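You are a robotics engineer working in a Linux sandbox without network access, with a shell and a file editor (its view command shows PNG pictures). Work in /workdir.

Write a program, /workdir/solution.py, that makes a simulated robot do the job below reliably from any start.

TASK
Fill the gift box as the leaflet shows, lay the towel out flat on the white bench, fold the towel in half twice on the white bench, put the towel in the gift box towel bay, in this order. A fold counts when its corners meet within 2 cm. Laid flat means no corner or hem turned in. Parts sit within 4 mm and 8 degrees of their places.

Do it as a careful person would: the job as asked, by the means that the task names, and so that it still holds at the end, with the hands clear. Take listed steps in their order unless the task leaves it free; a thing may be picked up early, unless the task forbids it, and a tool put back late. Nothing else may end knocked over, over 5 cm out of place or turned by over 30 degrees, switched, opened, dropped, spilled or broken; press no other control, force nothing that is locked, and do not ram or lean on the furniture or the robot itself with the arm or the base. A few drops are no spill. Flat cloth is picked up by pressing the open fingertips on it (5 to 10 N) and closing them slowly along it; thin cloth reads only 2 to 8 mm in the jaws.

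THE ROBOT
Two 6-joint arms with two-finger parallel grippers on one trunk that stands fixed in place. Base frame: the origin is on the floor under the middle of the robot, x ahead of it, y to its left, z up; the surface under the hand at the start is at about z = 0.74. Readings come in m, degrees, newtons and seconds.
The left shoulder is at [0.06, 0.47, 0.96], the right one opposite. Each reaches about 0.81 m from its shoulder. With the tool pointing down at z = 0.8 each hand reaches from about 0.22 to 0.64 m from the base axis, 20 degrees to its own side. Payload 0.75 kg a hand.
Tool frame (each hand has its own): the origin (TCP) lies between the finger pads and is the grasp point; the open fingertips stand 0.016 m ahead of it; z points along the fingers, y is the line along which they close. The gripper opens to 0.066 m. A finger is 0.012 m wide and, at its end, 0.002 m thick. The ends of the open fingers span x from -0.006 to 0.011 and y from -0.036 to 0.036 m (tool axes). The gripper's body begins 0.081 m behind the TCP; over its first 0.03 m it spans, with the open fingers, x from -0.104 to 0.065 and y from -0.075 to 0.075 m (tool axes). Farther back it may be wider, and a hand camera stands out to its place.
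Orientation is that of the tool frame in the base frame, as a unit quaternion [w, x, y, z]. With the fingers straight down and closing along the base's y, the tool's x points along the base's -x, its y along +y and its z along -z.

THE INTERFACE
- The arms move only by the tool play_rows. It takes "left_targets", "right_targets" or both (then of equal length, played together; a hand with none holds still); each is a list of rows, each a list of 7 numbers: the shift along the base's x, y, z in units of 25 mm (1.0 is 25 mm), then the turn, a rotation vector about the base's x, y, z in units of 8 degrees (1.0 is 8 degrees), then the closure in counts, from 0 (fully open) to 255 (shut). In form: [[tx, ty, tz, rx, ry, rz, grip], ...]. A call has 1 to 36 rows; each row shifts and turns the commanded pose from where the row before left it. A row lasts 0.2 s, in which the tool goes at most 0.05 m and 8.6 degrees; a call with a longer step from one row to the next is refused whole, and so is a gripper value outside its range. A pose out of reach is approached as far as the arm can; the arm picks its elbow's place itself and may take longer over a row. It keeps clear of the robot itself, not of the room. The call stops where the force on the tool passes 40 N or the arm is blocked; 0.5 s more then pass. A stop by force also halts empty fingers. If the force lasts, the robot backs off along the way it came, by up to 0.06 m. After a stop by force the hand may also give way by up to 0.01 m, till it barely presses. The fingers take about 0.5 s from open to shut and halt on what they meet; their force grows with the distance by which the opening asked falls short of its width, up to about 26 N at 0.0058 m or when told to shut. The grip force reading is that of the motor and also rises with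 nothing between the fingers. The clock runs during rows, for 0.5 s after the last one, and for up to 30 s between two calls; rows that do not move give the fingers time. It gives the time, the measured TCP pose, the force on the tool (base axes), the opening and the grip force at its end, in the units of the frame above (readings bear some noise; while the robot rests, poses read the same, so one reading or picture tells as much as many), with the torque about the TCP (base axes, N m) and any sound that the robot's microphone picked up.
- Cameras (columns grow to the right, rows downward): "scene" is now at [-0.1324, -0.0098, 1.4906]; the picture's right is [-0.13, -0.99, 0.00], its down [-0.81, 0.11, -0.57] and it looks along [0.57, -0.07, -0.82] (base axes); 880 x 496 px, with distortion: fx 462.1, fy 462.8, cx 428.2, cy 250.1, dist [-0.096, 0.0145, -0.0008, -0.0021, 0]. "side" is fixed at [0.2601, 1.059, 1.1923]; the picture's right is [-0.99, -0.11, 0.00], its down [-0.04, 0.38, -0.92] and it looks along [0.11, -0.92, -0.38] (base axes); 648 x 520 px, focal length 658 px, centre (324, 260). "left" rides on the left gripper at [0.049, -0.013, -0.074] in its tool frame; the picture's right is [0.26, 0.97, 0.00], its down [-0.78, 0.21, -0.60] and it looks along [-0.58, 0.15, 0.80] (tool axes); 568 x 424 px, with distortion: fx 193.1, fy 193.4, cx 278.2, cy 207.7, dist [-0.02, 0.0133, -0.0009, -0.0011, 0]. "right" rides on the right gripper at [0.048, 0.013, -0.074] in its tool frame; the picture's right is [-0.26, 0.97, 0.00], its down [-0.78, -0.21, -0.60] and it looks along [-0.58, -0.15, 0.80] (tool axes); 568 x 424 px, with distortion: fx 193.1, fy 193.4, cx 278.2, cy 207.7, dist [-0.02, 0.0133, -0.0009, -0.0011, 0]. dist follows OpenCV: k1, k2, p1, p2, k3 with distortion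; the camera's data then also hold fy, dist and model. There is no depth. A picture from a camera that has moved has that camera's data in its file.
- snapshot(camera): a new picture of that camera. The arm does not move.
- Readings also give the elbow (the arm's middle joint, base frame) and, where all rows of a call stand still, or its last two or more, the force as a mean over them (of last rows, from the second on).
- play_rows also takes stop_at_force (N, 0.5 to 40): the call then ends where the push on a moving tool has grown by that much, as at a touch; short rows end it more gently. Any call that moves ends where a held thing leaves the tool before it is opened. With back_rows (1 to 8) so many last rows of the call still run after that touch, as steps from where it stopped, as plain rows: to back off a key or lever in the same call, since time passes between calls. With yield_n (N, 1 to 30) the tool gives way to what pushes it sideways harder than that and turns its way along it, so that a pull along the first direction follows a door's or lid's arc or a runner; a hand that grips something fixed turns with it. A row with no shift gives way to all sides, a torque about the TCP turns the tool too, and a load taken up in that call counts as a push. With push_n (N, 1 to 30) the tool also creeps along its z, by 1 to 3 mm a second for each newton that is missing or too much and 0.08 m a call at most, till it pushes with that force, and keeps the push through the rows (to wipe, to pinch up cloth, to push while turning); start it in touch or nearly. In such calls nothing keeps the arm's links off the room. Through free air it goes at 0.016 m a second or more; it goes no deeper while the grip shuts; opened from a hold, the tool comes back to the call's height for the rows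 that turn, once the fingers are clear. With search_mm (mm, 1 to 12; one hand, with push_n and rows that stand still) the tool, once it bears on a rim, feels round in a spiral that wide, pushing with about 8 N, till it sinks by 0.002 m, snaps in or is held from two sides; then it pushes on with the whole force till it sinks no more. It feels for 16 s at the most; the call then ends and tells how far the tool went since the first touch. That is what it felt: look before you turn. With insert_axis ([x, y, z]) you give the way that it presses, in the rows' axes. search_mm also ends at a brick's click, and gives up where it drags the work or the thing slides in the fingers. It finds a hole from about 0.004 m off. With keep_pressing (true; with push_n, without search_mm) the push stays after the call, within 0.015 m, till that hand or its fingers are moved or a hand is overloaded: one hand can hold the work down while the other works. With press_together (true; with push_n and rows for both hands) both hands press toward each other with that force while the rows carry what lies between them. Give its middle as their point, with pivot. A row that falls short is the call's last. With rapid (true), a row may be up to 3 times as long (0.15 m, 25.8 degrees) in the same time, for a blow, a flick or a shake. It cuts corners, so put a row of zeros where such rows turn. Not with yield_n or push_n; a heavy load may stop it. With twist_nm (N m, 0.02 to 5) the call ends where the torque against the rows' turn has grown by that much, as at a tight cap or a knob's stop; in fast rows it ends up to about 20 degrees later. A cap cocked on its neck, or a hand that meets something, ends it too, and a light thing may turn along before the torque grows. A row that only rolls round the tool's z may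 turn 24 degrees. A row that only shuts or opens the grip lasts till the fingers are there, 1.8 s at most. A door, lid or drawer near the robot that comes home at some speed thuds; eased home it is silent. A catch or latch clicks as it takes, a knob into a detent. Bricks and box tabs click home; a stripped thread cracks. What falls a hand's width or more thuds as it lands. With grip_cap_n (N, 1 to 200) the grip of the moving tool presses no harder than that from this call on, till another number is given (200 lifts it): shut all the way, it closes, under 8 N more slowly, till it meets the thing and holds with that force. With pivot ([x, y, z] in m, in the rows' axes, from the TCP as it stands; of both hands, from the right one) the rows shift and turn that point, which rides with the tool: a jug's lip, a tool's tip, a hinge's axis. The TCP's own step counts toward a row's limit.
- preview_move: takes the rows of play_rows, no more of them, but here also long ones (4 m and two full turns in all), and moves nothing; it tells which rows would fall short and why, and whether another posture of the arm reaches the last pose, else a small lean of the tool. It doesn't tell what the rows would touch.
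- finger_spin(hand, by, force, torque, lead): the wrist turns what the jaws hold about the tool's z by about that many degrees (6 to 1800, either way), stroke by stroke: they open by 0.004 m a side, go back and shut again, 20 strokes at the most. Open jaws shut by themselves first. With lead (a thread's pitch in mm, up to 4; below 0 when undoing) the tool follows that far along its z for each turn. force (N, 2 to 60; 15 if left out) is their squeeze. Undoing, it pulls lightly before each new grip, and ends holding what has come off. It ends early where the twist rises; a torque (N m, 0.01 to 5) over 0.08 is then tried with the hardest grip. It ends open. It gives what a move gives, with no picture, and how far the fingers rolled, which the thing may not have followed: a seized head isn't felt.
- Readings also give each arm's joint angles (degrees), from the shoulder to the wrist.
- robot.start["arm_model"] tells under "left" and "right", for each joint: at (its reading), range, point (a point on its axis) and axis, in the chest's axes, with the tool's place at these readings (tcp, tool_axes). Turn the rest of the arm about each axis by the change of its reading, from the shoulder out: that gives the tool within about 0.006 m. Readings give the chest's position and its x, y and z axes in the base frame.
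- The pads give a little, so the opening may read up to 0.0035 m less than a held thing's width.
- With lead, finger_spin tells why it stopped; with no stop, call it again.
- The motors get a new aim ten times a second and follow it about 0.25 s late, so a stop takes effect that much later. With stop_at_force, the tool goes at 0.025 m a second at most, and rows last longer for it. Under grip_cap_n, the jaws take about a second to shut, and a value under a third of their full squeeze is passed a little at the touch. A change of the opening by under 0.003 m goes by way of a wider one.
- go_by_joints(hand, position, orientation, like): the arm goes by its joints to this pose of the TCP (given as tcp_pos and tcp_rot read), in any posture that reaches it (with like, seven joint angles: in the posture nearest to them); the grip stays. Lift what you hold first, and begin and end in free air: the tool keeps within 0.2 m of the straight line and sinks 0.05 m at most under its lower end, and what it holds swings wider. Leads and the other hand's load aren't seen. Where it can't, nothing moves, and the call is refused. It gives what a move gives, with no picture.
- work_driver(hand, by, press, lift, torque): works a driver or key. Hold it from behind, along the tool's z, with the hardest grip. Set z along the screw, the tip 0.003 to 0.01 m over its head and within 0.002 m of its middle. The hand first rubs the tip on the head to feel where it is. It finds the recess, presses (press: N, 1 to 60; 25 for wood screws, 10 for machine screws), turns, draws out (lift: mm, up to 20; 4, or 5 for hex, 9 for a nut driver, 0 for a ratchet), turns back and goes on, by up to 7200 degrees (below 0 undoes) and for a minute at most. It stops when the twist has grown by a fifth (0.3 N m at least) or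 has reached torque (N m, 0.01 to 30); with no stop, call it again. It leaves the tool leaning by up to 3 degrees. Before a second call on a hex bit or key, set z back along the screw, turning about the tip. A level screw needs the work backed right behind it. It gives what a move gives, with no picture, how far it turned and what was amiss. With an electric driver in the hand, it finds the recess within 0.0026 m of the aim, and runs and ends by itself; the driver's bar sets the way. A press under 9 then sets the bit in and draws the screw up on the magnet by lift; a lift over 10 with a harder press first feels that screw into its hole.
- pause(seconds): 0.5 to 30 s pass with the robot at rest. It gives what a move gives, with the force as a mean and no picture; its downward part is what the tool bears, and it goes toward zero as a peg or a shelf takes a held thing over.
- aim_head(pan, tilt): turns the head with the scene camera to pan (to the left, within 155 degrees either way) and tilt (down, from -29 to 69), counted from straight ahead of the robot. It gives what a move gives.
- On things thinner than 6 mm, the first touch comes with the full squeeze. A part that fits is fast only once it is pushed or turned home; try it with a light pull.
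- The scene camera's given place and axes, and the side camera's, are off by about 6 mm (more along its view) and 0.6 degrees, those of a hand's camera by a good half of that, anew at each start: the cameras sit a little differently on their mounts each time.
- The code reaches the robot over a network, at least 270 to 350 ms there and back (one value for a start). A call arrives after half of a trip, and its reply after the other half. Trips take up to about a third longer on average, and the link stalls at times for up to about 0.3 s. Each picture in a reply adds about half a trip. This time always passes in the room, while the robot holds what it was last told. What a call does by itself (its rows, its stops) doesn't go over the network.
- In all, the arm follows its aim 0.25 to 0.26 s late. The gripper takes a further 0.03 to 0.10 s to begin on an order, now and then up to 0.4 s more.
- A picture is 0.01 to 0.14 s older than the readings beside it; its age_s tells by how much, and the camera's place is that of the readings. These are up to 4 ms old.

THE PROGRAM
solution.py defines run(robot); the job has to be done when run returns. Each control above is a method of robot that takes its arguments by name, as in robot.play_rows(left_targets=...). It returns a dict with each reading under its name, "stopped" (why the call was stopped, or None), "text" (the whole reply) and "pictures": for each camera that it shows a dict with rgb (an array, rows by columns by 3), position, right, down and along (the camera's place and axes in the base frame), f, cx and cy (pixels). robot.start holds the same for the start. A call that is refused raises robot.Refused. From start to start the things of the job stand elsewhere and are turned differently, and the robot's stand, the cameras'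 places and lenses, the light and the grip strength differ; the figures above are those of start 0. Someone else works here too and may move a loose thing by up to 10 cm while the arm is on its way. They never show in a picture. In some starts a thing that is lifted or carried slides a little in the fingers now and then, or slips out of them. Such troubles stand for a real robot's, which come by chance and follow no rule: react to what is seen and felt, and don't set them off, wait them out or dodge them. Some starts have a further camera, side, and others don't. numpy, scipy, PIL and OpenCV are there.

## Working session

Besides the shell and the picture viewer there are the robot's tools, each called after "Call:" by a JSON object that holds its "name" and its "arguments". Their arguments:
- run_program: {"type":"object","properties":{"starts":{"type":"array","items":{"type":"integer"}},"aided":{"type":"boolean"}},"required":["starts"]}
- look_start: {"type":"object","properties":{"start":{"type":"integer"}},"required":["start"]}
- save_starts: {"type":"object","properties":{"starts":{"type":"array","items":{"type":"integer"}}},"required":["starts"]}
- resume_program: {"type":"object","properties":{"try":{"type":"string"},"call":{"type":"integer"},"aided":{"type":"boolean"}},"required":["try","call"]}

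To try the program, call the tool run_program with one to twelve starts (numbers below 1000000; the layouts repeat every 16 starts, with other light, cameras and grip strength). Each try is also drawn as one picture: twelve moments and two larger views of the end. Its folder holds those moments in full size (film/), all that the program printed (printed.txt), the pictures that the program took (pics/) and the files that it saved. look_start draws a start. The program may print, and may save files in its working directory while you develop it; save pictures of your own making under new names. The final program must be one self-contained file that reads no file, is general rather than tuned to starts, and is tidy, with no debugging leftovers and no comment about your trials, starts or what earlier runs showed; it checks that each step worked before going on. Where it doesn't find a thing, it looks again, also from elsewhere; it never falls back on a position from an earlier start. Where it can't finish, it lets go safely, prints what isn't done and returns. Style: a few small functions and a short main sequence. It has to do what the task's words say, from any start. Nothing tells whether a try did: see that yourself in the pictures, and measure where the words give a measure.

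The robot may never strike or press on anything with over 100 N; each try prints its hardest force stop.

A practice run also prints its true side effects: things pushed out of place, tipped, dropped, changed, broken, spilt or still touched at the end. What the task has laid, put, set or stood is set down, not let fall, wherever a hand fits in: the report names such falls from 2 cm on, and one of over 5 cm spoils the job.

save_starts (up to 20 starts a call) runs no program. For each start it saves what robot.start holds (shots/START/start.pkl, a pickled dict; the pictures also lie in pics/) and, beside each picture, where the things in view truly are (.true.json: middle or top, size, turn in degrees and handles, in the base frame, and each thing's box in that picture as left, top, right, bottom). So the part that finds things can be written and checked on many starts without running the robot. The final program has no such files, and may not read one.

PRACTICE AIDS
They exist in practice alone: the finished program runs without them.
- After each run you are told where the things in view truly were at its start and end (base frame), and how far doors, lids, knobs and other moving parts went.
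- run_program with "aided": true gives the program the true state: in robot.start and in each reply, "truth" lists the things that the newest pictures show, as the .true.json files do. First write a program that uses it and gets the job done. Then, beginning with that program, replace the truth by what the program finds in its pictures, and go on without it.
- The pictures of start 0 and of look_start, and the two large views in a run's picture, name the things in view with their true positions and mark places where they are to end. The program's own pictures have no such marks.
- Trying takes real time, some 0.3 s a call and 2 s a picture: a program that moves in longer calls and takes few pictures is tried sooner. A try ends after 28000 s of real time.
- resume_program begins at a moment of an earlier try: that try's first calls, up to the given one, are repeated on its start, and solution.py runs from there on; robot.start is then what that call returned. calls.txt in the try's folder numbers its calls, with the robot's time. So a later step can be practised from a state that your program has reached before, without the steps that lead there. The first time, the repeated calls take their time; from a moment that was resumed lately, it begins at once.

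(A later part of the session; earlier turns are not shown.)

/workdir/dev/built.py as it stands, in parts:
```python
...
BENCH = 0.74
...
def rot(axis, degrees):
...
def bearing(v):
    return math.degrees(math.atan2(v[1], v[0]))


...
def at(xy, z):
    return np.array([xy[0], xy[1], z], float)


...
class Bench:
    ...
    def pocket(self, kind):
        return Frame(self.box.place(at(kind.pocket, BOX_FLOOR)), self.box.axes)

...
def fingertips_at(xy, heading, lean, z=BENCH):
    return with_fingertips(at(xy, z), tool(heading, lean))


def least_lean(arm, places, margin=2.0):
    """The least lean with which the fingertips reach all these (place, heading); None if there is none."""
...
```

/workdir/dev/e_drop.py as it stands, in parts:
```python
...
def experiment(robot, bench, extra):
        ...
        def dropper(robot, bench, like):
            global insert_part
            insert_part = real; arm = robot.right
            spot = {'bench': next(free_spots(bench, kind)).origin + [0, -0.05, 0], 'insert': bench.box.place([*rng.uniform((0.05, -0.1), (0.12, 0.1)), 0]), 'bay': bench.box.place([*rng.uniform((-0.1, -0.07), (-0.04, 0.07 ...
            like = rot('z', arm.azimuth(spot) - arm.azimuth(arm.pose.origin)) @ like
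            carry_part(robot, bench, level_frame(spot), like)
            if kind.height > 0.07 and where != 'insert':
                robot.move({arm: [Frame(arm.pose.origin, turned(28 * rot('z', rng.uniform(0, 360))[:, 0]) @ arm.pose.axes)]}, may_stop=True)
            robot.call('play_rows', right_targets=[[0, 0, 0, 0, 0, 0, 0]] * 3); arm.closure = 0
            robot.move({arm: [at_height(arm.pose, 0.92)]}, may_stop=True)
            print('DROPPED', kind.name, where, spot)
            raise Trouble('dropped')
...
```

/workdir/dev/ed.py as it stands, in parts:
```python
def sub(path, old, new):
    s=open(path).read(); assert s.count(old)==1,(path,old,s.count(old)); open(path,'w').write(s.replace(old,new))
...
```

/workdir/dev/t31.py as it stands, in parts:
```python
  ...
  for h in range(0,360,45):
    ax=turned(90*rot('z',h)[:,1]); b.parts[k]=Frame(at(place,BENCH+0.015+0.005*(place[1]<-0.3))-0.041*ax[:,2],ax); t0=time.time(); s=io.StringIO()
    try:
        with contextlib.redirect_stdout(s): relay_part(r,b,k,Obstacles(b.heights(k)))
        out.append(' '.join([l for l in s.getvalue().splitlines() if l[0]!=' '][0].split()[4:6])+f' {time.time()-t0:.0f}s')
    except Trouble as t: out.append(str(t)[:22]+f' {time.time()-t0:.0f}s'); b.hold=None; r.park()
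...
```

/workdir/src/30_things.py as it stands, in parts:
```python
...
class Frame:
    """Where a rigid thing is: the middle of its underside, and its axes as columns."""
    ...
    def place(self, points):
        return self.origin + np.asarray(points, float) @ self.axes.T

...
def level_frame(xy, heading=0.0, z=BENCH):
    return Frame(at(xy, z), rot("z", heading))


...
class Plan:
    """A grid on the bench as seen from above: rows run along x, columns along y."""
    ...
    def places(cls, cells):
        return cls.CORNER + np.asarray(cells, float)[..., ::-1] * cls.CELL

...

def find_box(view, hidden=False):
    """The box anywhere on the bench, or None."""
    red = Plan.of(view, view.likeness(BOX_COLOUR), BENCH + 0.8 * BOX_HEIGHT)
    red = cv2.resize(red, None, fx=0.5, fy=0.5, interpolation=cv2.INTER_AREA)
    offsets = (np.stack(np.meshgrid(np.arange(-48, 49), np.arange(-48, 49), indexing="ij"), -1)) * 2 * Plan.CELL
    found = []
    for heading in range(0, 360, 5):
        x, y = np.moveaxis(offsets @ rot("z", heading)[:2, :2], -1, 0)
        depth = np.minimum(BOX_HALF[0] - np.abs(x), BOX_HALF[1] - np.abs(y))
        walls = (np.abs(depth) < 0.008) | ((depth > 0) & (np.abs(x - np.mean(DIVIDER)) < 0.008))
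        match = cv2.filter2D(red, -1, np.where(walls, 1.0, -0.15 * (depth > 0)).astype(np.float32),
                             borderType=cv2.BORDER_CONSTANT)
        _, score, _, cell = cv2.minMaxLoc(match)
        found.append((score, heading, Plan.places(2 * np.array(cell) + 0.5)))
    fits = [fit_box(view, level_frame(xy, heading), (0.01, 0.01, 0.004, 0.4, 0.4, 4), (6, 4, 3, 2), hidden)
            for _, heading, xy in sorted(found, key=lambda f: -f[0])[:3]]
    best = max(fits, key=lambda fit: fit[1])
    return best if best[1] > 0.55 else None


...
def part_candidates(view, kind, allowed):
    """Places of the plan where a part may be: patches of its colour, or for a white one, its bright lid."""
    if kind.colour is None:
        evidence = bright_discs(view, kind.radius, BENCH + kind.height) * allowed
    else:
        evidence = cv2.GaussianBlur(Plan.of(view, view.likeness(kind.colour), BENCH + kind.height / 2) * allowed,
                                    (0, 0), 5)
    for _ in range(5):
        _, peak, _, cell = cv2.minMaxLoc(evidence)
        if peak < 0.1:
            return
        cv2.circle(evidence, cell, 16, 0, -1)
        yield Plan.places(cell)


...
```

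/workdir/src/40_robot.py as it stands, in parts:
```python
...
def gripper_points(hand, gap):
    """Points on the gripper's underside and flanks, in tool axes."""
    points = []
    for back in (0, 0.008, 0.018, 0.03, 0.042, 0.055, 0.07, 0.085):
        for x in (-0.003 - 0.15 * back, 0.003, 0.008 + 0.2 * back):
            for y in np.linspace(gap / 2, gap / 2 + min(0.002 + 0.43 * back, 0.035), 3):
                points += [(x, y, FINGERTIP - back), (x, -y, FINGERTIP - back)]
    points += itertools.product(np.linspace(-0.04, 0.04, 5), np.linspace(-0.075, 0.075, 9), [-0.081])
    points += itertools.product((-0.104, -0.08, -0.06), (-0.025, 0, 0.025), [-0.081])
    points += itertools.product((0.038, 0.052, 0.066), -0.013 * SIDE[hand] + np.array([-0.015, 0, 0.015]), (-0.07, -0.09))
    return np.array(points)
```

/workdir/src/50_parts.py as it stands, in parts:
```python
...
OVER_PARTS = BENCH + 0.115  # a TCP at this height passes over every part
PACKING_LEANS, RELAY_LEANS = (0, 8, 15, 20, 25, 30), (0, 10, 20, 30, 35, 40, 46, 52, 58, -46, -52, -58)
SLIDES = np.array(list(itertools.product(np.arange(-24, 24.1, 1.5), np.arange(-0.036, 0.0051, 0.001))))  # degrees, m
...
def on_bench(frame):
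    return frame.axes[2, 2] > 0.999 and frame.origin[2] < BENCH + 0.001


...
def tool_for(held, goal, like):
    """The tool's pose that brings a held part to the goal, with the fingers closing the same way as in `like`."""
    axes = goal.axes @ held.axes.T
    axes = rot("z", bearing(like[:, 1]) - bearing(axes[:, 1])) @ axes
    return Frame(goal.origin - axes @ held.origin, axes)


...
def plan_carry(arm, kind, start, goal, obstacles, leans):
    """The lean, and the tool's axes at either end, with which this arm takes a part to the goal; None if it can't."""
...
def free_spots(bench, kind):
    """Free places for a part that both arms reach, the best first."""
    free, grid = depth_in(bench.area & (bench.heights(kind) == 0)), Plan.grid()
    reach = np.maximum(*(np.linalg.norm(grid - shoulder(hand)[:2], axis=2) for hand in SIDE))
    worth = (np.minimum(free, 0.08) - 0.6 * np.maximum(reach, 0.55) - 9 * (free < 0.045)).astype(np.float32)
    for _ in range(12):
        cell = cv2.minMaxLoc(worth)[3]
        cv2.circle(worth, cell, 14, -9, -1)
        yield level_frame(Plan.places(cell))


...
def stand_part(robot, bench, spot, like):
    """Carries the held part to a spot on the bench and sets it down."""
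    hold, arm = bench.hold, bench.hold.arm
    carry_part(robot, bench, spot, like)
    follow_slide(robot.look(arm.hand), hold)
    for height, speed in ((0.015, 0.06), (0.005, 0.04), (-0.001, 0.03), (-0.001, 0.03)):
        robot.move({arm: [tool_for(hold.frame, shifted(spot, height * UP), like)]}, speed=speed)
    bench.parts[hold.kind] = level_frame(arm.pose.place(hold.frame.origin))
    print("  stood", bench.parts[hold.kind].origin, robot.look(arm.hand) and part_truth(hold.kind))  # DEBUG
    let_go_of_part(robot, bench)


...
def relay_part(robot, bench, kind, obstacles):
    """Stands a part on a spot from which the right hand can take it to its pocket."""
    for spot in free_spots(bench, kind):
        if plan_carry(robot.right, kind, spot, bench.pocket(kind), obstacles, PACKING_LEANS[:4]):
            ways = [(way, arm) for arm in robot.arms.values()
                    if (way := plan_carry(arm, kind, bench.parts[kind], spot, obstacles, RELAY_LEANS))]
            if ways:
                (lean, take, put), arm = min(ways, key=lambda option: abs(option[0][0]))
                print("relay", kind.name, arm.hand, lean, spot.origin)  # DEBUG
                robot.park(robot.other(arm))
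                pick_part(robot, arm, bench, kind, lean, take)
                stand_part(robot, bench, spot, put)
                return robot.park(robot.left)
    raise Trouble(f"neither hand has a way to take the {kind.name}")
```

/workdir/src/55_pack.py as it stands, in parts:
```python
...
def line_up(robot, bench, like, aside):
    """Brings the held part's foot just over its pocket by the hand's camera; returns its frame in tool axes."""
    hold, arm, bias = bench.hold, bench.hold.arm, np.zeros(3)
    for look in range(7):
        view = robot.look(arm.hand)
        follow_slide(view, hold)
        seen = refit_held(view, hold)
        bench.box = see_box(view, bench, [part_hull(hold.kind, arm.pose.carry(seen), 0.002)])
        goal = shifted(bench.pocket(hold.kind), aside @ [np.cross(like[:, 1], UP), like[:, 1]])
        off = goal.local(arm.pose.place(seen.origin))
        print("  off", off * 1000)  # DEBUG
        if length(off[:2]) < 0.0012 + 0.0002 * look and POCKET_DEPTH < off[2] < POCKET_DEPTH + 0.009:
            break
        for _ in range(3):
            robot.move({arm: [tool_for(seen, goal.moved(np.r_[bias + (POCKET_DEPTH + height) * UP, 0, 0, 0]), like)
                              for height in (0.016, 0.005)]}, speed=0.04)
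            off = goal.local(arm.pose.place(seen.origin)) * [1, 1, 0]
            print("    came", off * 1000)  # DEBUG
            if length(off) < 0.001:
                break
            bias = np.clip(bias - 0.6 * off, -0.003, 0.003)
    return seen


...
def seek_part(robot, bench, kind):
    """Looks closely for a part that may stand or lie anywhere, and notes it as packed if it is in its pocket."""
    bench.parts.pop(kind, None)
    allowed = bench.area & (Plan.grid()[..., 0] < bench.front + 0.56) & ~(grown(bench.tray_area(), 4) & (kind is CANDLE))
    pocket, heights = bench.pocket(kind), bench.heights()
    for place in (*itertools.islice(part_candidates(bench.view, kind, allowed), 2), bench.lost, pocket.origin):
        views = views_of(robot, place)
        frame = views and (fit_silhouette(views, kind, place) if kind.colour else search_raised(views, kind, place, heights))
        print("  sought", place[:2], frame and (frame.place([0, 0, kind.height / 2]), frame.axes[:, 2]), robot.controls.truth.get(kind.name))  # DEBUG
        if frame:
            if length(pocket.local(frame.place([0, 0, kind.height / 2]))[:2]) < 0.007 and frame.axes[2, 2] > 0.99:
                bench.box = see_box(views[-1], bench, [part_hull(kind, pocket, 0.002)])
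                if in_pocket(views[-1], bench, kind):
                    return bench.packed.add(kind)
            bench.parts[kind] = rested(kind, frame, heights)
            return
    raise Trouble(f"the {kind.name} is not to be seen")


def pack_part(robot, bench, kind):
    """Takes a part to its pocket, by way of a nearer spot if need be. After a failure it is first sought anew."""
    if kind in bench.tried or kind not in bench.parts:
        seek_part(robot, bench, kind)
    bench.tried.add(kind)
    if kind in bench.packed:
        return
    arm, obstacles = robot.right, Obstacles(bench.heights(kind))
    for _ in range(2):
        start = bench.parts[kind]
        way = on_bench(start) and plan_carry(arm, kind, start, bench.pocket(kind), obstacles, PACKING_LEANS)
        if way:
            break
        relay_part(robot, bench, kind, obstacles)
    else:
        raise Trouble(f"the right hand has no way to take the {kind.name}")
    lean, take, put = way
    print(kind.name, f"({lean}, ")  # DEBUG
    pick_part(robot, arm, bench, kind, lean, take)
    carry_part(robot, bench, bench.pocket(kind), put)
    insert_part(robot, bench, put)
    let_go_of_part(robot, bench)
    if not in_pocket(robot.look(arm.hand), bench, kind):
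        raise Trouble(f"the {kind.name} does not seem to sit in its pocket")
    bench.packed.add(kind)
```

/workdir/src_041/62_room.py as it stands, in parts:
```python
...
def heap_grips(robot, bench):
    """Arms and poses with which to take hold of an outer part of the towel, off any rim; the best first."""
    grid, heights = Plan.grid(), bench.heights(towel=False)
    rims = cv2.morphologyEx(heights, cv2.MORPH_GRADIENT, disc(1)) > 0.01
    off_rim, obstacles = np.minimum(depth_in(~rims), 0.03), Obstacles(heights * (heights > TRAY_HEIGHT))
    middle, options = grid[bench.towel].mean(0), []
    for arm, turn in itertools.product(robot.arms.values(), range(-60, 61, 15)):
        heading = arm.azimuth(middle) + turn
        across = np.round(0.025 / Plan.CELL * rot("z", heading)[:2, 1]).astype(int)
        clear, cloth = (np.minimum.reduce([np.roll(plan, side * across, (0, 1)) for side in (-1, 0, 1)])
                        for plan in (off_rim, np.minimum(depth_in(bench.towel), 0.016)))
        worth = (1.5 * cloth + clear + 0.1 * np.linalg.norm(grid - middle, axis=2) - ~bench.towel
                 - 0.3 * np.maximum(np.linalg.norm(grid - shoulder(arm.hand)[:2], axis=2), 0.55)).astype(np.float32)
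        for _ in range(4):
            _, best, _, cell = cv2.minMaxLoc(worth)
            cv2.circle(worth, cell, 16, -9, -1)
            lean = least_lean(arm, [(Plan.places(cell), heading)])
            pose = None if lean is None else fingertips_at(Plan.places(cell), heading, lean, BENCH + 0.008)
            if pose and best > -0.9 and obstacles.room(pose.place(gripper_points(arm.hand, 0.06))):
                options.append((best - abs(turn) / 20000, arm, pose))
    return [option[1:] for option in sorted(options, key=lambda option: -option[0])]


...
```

```bash
cd /workdir; PYTHONPATH=dev python3 - <<'E'
from ed import *
P='src/50_parts.py'
sub(P,'(0, 10, 20, 30, 35, 40, 46, 52, 58, -46, -52, -58)','(0, 10, 20, 30, 35, 40, 46, 52, 58, -46, -58, 70, 90, -90)')
sub(P,'''    axes = goal.axes @ held.axes.T
    axes = rot("z", bearing(like[:, 1]) - bearing(axes[:, 1])) @ axes
''','''    axes = goal.axes @ rot("z", bearing(like[:, 1] @ goal.axes) - bearing(held.axes[1])) @ held.axes.T
''')
sub(P,'''    bench.parts[hold.kind] = level_frame(arm.pose.place(hold.frame.origin))
''','''    bench.parts[hold.kind] = Frame(at(arm.pose.place(hold.frame.origin), spot.origin[2]), spot.axes)
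''')
sub(P,'''    """Free places for a part that both arms reach, the best first."""''','''    """Frames for a part on free spots that both arms reach, the best first: standing, then lying top toward the robot."""''')
sub(P,'''    for _ in range(12):
        cell = cv2.minMaxLoc(worth)[3]
        cv2.circle(worth, cell, 14, -9, -1)
        yield level_frame(Plan.places(cell))
''','''    spots = [level_frame(xy) for xy, _ in itertools.islice(peaks(worth, 14), 12)]
    return spots + [Frame(spot.place([kind.height / 2, 0, kind.radius]), rot("y", -90)) for spot in spots[:3]]
''')
sub(P,'''        if plan_carry(robot.right, kind, spot, bench.pocket(kind), obstacles, PACKING_LEANS[:4]):
''','''        if plan_carry(robot.right, kind, spot, bench.pocket(kind), obstacles, PACKING_LEANS[:4]) if on_bench(spot) else lies:
''')
sub(P,'''    """Stands a part on a spot from which the right hand can take it to its pocket."""
''','''    """Stands a part on a spot from which the right hand can take it to its pocket; one that lies may be turned first."""
    lies = bench.parts[kind].axes[2, 2] < 0.5
''')
sub('src/55_pack.py','''    for _ in range(2):
        start = bench''','''    for _ in range(3):
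        start = bench''')
sub('src/30_things.py','''    for _ in range(5):
        _, peak, _, cell = cv2.minMaxLoc(evidence)
        if peak < 0.1:
            return
        cv2.circle(evidence, cell, 16, 0, -1)
        yield Plan.places(cell)
''','''    return [xy for xy, peak in itertools.islice(peaks(evidence, 16), 5) if peak > 0.1]
''')
sub('src/30_things.py','''def find_box(''','''def peaks(worth, apart):
    """The places and values of a plan's peaks, the highest first, at least so many cells apart."""
    worth = worth.astype(np.float32)
    while True:
        _, peak, _, cell = cv2.minMaxLoc(worth)
        cv2.circle(worth, cell, apart, -99, -1)
        yield Plan.places(cell), peak


def find_box(''')
sub(P,"- 9 * (free < 0.045)).astype(np.float32)","- 9 * (free < 0.045)"); sub(P,"worth = (np.minimum(free","worth = np.minimum(free")
sub('src/55_pack.py','*itertools.islice(part_candidates(bench.view, kind, allowed), 2)','*part_candidates(bench.view, kind, allowed)[:2]')
sub('src/62_room.py',''', 0.55)).astype(np.float32)
        for _ in range(4):
            _, best, _, cell = cv2.minMaxLoc(worth)
            cv2.circle(worth, cell, 16, -9, -1)
            lean = least_lean(arm, [(Plan.places(cell), heading)])
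            pose = None if lean is None else fingertips_at(Plan.places(cell), heading, lean, BENCH + 0.008)
''',''', 0.55))
        for xy, best in itertools.islice(peaks(worth, 16), 4):
            lean = least_lean(arm, [(xy, heading)])
            pose = None if lean is None else fingertips_at(xy, heading, lean, BENCH + 0.008)
''')
sub('src/40_robot.py','''    points += itertools.product((0.038''','''    points += itertools.product((-0.04, 0.04), (-0.04, 0, 0.04), (-0.12, -0.16, -0.2))
    points += itertools.product((0.038''')
sub('dev/e_drop.py','next(free_spots(bench, kind))','free_spots(bench, kind)[0]')
E
cd dev; sed -i "s/relay_part(r,b,k,Obstacles(b.heights(k)))/pack_part(r,b,k); b.packed.discard(k)/; s/ax=turned(90/b.tried=set(); ax=turned(90/; s/out.append(' '.join(\[l for l in s.getvalue().splitlines() if l\[0\]!=' '\]\[0\].split()\[4:6\])/out.append('+'.join(''.join(l.split()[4:6]) for l in s.getvalue().splitlines() if l.startswith('relay'))/" t31.py; python3 t31.py | tail -9; cd ..; dev/mk.sh e_drop
```

```text
(0.35, 0.0) ['left90+left-46 2s', 'left-46 0s', 'left-58 0s', 'left-58 0s', 'left46 1s', 'left-58 0s', 'right-58 0s', 'right-46 0s']
(0.45, -0.15) ['right70 0s', 'right90+left-46 2s', 'right70 0s', 'right-46 0s', 'right-58 0s', 'right70 0s', 'right-58 0s', 'right-58 0s']
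(0.58, -0.35) ['right90+left-46 2s', 'right90+left-46 2s', 'right-58 0s', 'right-58 0s', 'right70 0s', 'right-58 0s', 'right-46 0s', 'right70 0s']
(0.5, 0.2) ['left90+left-46 2s', 'left-58 0s', 'left-90+left-46 2s', 'left-90+left-46 2s', 'left-58 0s', 'left-46 0s', 'left70 0s', 'left90+left-46 2s']
(0.3, -0.5) 2
(0.66, -0.2) 2
(0.65, 0.2) 2
(0.28, 0.0) 2
(0.66, 0.0) 2
```

Call:
{"name": "run_program", "arguments": {"starts": [13,14,15,19,22,26], "aided": true}}

```text
start 13: the program ran to its end; ended at 778 s after 471 calls; force stops 0; side effects: none; picture: runs/043_start13/film.png
truly, at the start (base frame, m): gift box middle [0.491, -0.385, 0.758], turned -161.0 degrees; shampoo bottle middle [0.375, -0.043, 0.781], turned -165.0 degrees; body wash bottle middle [0.398, 0.143, 0.781], turned 106.0 degrees; lotion bottle middle [0.285, 0.003, 0.781], turned 41.0 degrees; bath oil bottle middle [0.493, 0.068, 0.781], turned 70.0 degrees; bath salt jar middle [0.5, -0.019, 0.766], turned -146.0 degrees; hand cream jar middle [0.399, -0.107, 0.763], turned -63.0 degrees; candle tin middle [0.298, 0.095, 0.761], turned 108.0 degrees; towel middle [0.457, 0.33, 0.77], its own corners [[0.358, 0.34, 0.747], [0.448, 0.388, 0.747], [0.595, 0.273, 0.747], [0.471, 0.393, 0.766]], 23% lying open; white bench top [0.59, -0.03, 0.74], turned -90.0 degrees; gift box towel bay top [0.557, -0.363, 0.744], turned -161.0 degrees; towel tray middle [0.482, 0.356, 0.751], turned -86.0 degrees
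truly, at the end (base frame, m): gift box middle [0.458, -0.571, 0.758], turned -171.0 degrees; shampoo bottle middle [0.34, -0.676, 0.787], turned 89.0 degrees; body wash bottle middle [0.358, -0.703, 0.782], turned -149.0 degrees; lotion bottle middle [0.285, 0.003, 0.781], turned 41.0 degrees; bath oil bottle middle [0.493, 0.068, 0.781], turned 70.0 degrees; bath salt jar middle [0.409, -0.664, 0.77], turned 92.0 degrees; hand cream jar middle [0.399, -0.107, 0.763], turned -63.0 degrees; candle tin middle [0.298, 0.095, 0.761], turned 108.0 degrees; towel middle [0.457, 0.33, 0.77], its own corners [[0.358, 0.34, 0.747], [0.448, 0.388, 0.747], [0.595, 0.273, 0.747], [0.471, 0.393, 0.766]], 23% lying open; white bench top [0.59, -0.03, 0.74], turned -90.0 degrees; gift box towel bay top [0.527, -0.56, 0.744], turned -171.0 degrees; grey plug middle [0.523, -0.809, 0.746], turned -90.0 degrees; grey lead middle [0.385, -0.855, 0.743]; grey plug middle [0.523, -0.901, 0.746], turned -90.0 degrees; green plug middle [0.525, -0.963, 0.746], turned -90.0 degrees; towel tray middle [0.482, 0.356, 0.751], turned -86.0 degrees

start 14: the program ran to its end; ended at 359 s after 178 calls; force stops 0; side effects: none; picture: runs/043_start14/film.png
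truly, at the start (base frame, m): gift box middle [0.531, -0.286, 0.758], turned -18.0 degrees; shampoo bottle middle [0.46, 0.252, 0.781], turned 139.0 degrees; body wash bottle middle [0.512, 0.173, 0.781], turned 85.0 degrees; lotion bottle middle [0.522, 0.225, 0.781], turned -102.0 degrees; bath oil bottle middle [0.34, -0.057, 0.781], turned -89.0 degrees; bath salt jar middle [0.448, -0.004, 0.766], turned 85.0 degrees; hand cream jar middle [0.661, 0.121, 0.763], turned -97.0 degrees; candle tin middle [0.575, 0.044, 0.761], turned -2.0 degrees; towel middle [0.509, 0.432, 0.772], its own corners [[0.408, 0.442, 0.747], [0.498, 0.489, 0.747], [0.637, 0.375, 0.754], [0.53, 0.492, 0.761]], 22% lying open; white bench top [0.64, 0.07, 0.74], turned -90.0 degrees; gift box towel bay top [0.465, -0.264, 0.744], turned -18.0 degrees; towel tray middle [0.502, 0.478, 0.751], turned -96.0 degrees
truly, at the end (base frame, m): gift box middle [0.53, -0.287, 0.758], turned -18.0 degrees; shampoo bottle middle [0.46, 0.252, 0.781], turned 139.0 degrees; body wash bottle middle [0.54, 0.004, 0.755], turned -176.0 degrees; lotion bottle middle [0.522, 0.225, 0.781], turned -102.0 degrees; bath oil bottle middle [0.339, -0.059, 0.781], turned -90.0 degrees; bath salt jar middle [0.616, -0.225, 0.77], turned 21.0 degrees; hand cream jar middle [0.661, 0.121, 0.763], turned -97.0 degrees; candle tin middle [0.575, 0.044, 0.761], turned -2.0 degrees; towel middle [0.509, 0.432, 0.772], its own corners [[0.408, 0.442, 0.747], [0.498, 0.489, 0.747], [0.637, 0.375, 0.754], [0.53, 0.492, 0.761]], 22% lying open; white bench top [0.64, 0.07, 0.74], turned -90.0 degrees; gift box towel bay top [0.464, -0.265, 0.744], turned -18.0 degrees; leaflet middle [0.854, -0.148, 0.873],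 turned -88.0 degrees; towel tray middle [0.502, 0.478, 0.751], turned -96.0 degrees

start 15: the program ran to its end; ended at 418 s after 225 calls; force stops 0; side effects: none; picture: runs/043_start15/film.png
truly, at the start (base frame, m): gift box middle [0.534, -0.25, 0.758], turned -174.0 degrees; shampoo bottle middle [0.442, -0.035, 0.781], turned -96.0 degrees; body wash bottle middle [0.367, 0.15, 0.781], turned 53.0 degrees; lotion bottle middle [0.384, 0.313, 0.781], turned 81.0 degrees; bath oil bottle middle [0.65, 0.134, 0.781], turned -140.0 degrees; bath salt jar middle [0.515, 0.25, 0.766], turned -63.0 degrees; hand cream jar middle [0.571, -0.049, 0.763], turned 137.0 degrees; candle tin middle [0.536, 0.033, 0.761], turned -44.0 degrees; towel middle [0.508, 0.431, 0.774], its own corners [[0.396, 0.506, 0.747], [0.499, 0.485, 0.748], [0.646, 0.379, 0.75], [0.53, 0.494, 0.754]], 23% lying open; white bench top [0.64, 0.07, 0.74], turned -90.0 degrees; gift box towel bay top [0.604, -0.243, 0.744], turned -174.0 degrees
truly, at the end (base frame, m): gift box middle [0.533, -0.252, 0.758], turned -174.0 degrees; shampoo bottle middle [0.412, -0.358, 0.785], turned -94.0 degrees; body wash bottle middle [0.408, -0.297, 0.785], turned 117.0 degrees; lotion bottle middle [0.384, 0.313, 0.781], turned 81.0 degrees; bath oil bottle middle [0.65, 0.134, 0.781], turned -140.0 degrees; bath salt jar middle [0.515, 0.25, 0.766], turned -63.0 degrees; hand cream jar middle [0.369, 0.011, 0.761], turned 150.0 degrees; candle tin middle [0.536, 0.033, 0.761], turned -44.0 degrees; towel middle [0.508, 0.431, 0.774], its own corners [[0.396, 0.506, 0.747], [0.499, 0.485, 0.748], [0.646, 0.379, 0.75], [0.53, 0.494, 0.754]], 23% lying open; white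 bench top [0.64, 0.07, 0.74], turned -90.0 degrees; gift box towel bay top [0.602, -0.245, 0.744], turned -174.0 degrees; grey lead middle [0.434, -0.755, 0.743]; grey plug middle [0.573, -0.709, 0.746], turned -90.0 degrees; grey plug middle [0.573, -0.801, 0.746], turned -90.0 degrees; towel tray middle [0.566, 0.486, 0.751], turned -75.0 degrees

start 19: the program ran to its end; ended at 502 s after 279 calls; force stops 0; side effects: none; picture: runs/043_start19/film.png
truly, at the start (base frame, m): gift box middle [0.526, -0.361, 0.758], turned -174.0 degrees; shampoo bottle middle [0.416, 0.224, 0.781], turned -71.0 degrees; body wash bottle middle [0.585, 0.011, 0.781], turned -83.0 degrees; lotion bottle middle [0.522, -0.015, 0.781], turned -150.0 degrees; bath oil bottle middle [0.322, -0.064, 0.781], turned 6.0 degrees; bath salt jar middle [0.324, -0.164, 0.766], turned 79.0 degrees; hand cream jar middle [0.659, 0.201, 0.763], turned 84.0 degrees; candle tin middle [0.41, 0.145, 0.761], turned -14.0 degrees; towel middle [0.456, 0.381, 0.772], its own corners [[0.357, 0.392, 0.747], [0.449, 0.438, 0.747], [0.592, 0.332, 0.743], [0.472, 0.443, 0.764]], 24% lying open; white bench top [0.59, 0.02, 0.74], turned -90.0 degrees; gift box towel bay top [0.595, -0.354, 0.744], turned -174.0 degrees
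truly, at the end (base frame, m): gift box middle [0.525, -0.361, 0.758], turned -174.0 degrees; shampoo bottle middle [0.405, -0.467, 0.785], turned -69.0 degrees; body wash bottle middle [0.318, 0.03, 0.781], turned -42.0 degrees; lotion bottle middle [0.522, -0.015, 0.781], turned -150.0 degrees; bath oil bottle middle [0.322, -0.064, 0.781], turned 6.0 degrees; bath salt jar middle [0.324, -0.164, 0.766], turned 79.0 degrees; hand cream jar middle [0.659, 0.201, 0.763], turned 84.0 degrees; candle tin middle [0.456, -0.283, 0.765], turned 0.0 degrees; towel middle [0.456, 0.381, 0.772], its own corners [[0.357, 0.392, 0.747], [0.449, 0.438, 0.747], [0.592, 0.332, 0.743], [0.472, 0.443, 0.764]], 24% lying open; white bench top [0.59, 0.02, 0.74], turned -90.0 degrees; gift box towel bay top [0.594, -0.355, 0.744], turned -174.0 degrees; leaflet middle [0.819, -0.18, 0.873], turned -90.0 degrees; towel tray middle [0.439, 0.439, 0.751], turned -112.0 degrees

start 22: the program ran to its end; ended at 547 s after 274 calls; force stops 0; side effects: gift shampoo is still touched; picture: runs/043_start22/film.png
truly, at the start (base frame, m): gift box middle [0.504, -0.318, 0.758], turned 106.0 degrees; shampoo bottle middle [0.327, 0.215, 0.781], turned -94.0 degrees; body wash bottle middle [0.587, 0.164, 0.781], turned -130.0 degrees; lotion bottle middle [0.305, 0.132, 0.781], turned 115.0 degrees; bath oil bottle middle [0.594, -0.044, 0.781], turned -25.0 degrees; bath salt jar middle [0.458, -0.049, 0.766], turned 4.0 degrees; hand cream jar middle [0.386, 0.008, 0.763], turned 24.0 degrees; candle tin middle [0.443, 0.239, 0.761], turned 111.0 degrees; towel middle [0.457, 0.479, 0.772], its own corners [[0.359, 0.49, 0.747], [0.449, 0.538, 0.747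], [0.586, 0.416, 0.747], [0.474, 0.535, 0.769]], 23% lying open; white bench top [0.59, 0.12, 0.74], turned -90.0 degrees; gift box towel bay top [0.522, -0.386, 0.744], turned 106.0 degrees
truly, at the end (base frame, m): gift box middle [0.503, -0.319, 0.758], turned 106.0 degrees; shampoo bottle middle [0.12, -0.046, 0.155], turned 71.0 degrees; body wash bottle middle [0.437, -0.202, 0.785], turned 97.0 degrees; lotion bottle middle [0.305, 0.132, 0.781], turned 115.0 degrees; bath oil bottle middle [0.594, -0.044, 0.781], turned -25.0 degrees; bath salt jar middle [0.405, -0.283, 0.77], turned 121.0 degrees; hand cream jar middle [0.386, 0.008, 0.763], turned 24.0 degrees; candle tin middle [0.443, 0.239, 0.761], turned 111.0 degrees; towel middle [0.457, 0.479, 0.772], its own corners [[0.359, 0.49, 0.747], [0.449, 0.538, 0.747], [0.586, 0.416, 0.747], [0.474, 0.535, 0.769]], 23% lying open; white bench top [0.59, 0.12, 0.74], turned -90.0 degrees; gift box towel bay top [0.522, -0.386, 0.744], turned 106.0 degrees; towel tray middle [0.479, 0.483, 0.751], turned -96.0 degrees; grey plug middle [0.522, -0.659, 0.746], turned -90.0 degrees; leaflet middle [0.796, -0.06, 0.873], turned -92.0 degrees; grey lead middle [0.384, -0.705, 0.743]

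start 26: the program ran to its end; ended at 762 s after 365 calls; force stops 0; side effects: none; picture: runs/043_start26/film.png
truly, at the start (base frame, m): gift box middle [0.449, -0.406, 0.758], turned 175.0 degrees; shampoo bottle middle [0.286, -0.063, 0.781], turned 10.0 degrees; body wash bottle middle [0.521, -0.009, 0.781], turned -41.0 degrees; lotion bottle middle [0.273, -0.156, 0.781], turned 34.0 degrees; bath oil bottle middle [0.387, 0.043, 0.781], turned -135.0 degrees; bath salt jar middle [0.504, -0.139, 0.766], turned -103.0 degrees; hand cream jar middle [0.598, -0.099, 0.763], turned -148.0 degrees; candle tin middle [0.6, 0.024, 0.761], turned 15.0 degrees; towel middle [0.405, 0.233, 0.772], its own corners [[0.308, 0.242, 0.747], [0.397, 0.288, 0.747], [0.551, 0.183, 0.767], [0.419, 0.294, 0.761]], 23% lying open; white bench top [0.54, -0.13, 0.74], turned -90.0 degrees; gift box towel bay top [0.519, -0.412, 0.744], turned 175.0 degrees; towel tray middle [0.421, 0.268, 0.751], turned -78.0 degrees; leaflet middle [0.742, -0.298, 0.873], turned -91.0 degrees
truly, at the end (base frame, m): gift box middle [0.449, -0.406, 0.758], turned 175.0 degrees; shampoo bottle middle [0.299, -0.112, 0.755], turned 11.0 degrees; body wash bottle middle [0.292, -0.031, 0.755], turned -99.0 degrees; lotion bottle middle [0.273, -0.156, 0.781], turned 34.0 degrees; bath oil bottle middle [0.387, 0.043, 0.781], turned -135.0 degrees; bath salt jar middle [0.504, -0.139, 0.766], turned -103.0 degrees; hand cream jar middle [0.598, -0.099, 0.763], turned -148.0 degrees; candle tin middle [0.394, -0.316, 0.765], turned -51.0 degrees; towel middle [0.405, 0.233, 0.772], its own corners [[0.308, 0.242, 0.747], [0.397, 0.288, 0.747], [0.551, 0.183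, 0.767], [0.419, 0.294, 0.761]], 23% lying open; white bench top [0.54, -0.13, 0.74], turned -90.0 degrees; gift box towel bay top [0.519, -0.412, 0.744], turned 175.0 degrees; leaflet middle [0.742, -0.298, 0.873], turned -91.0 degrees
```

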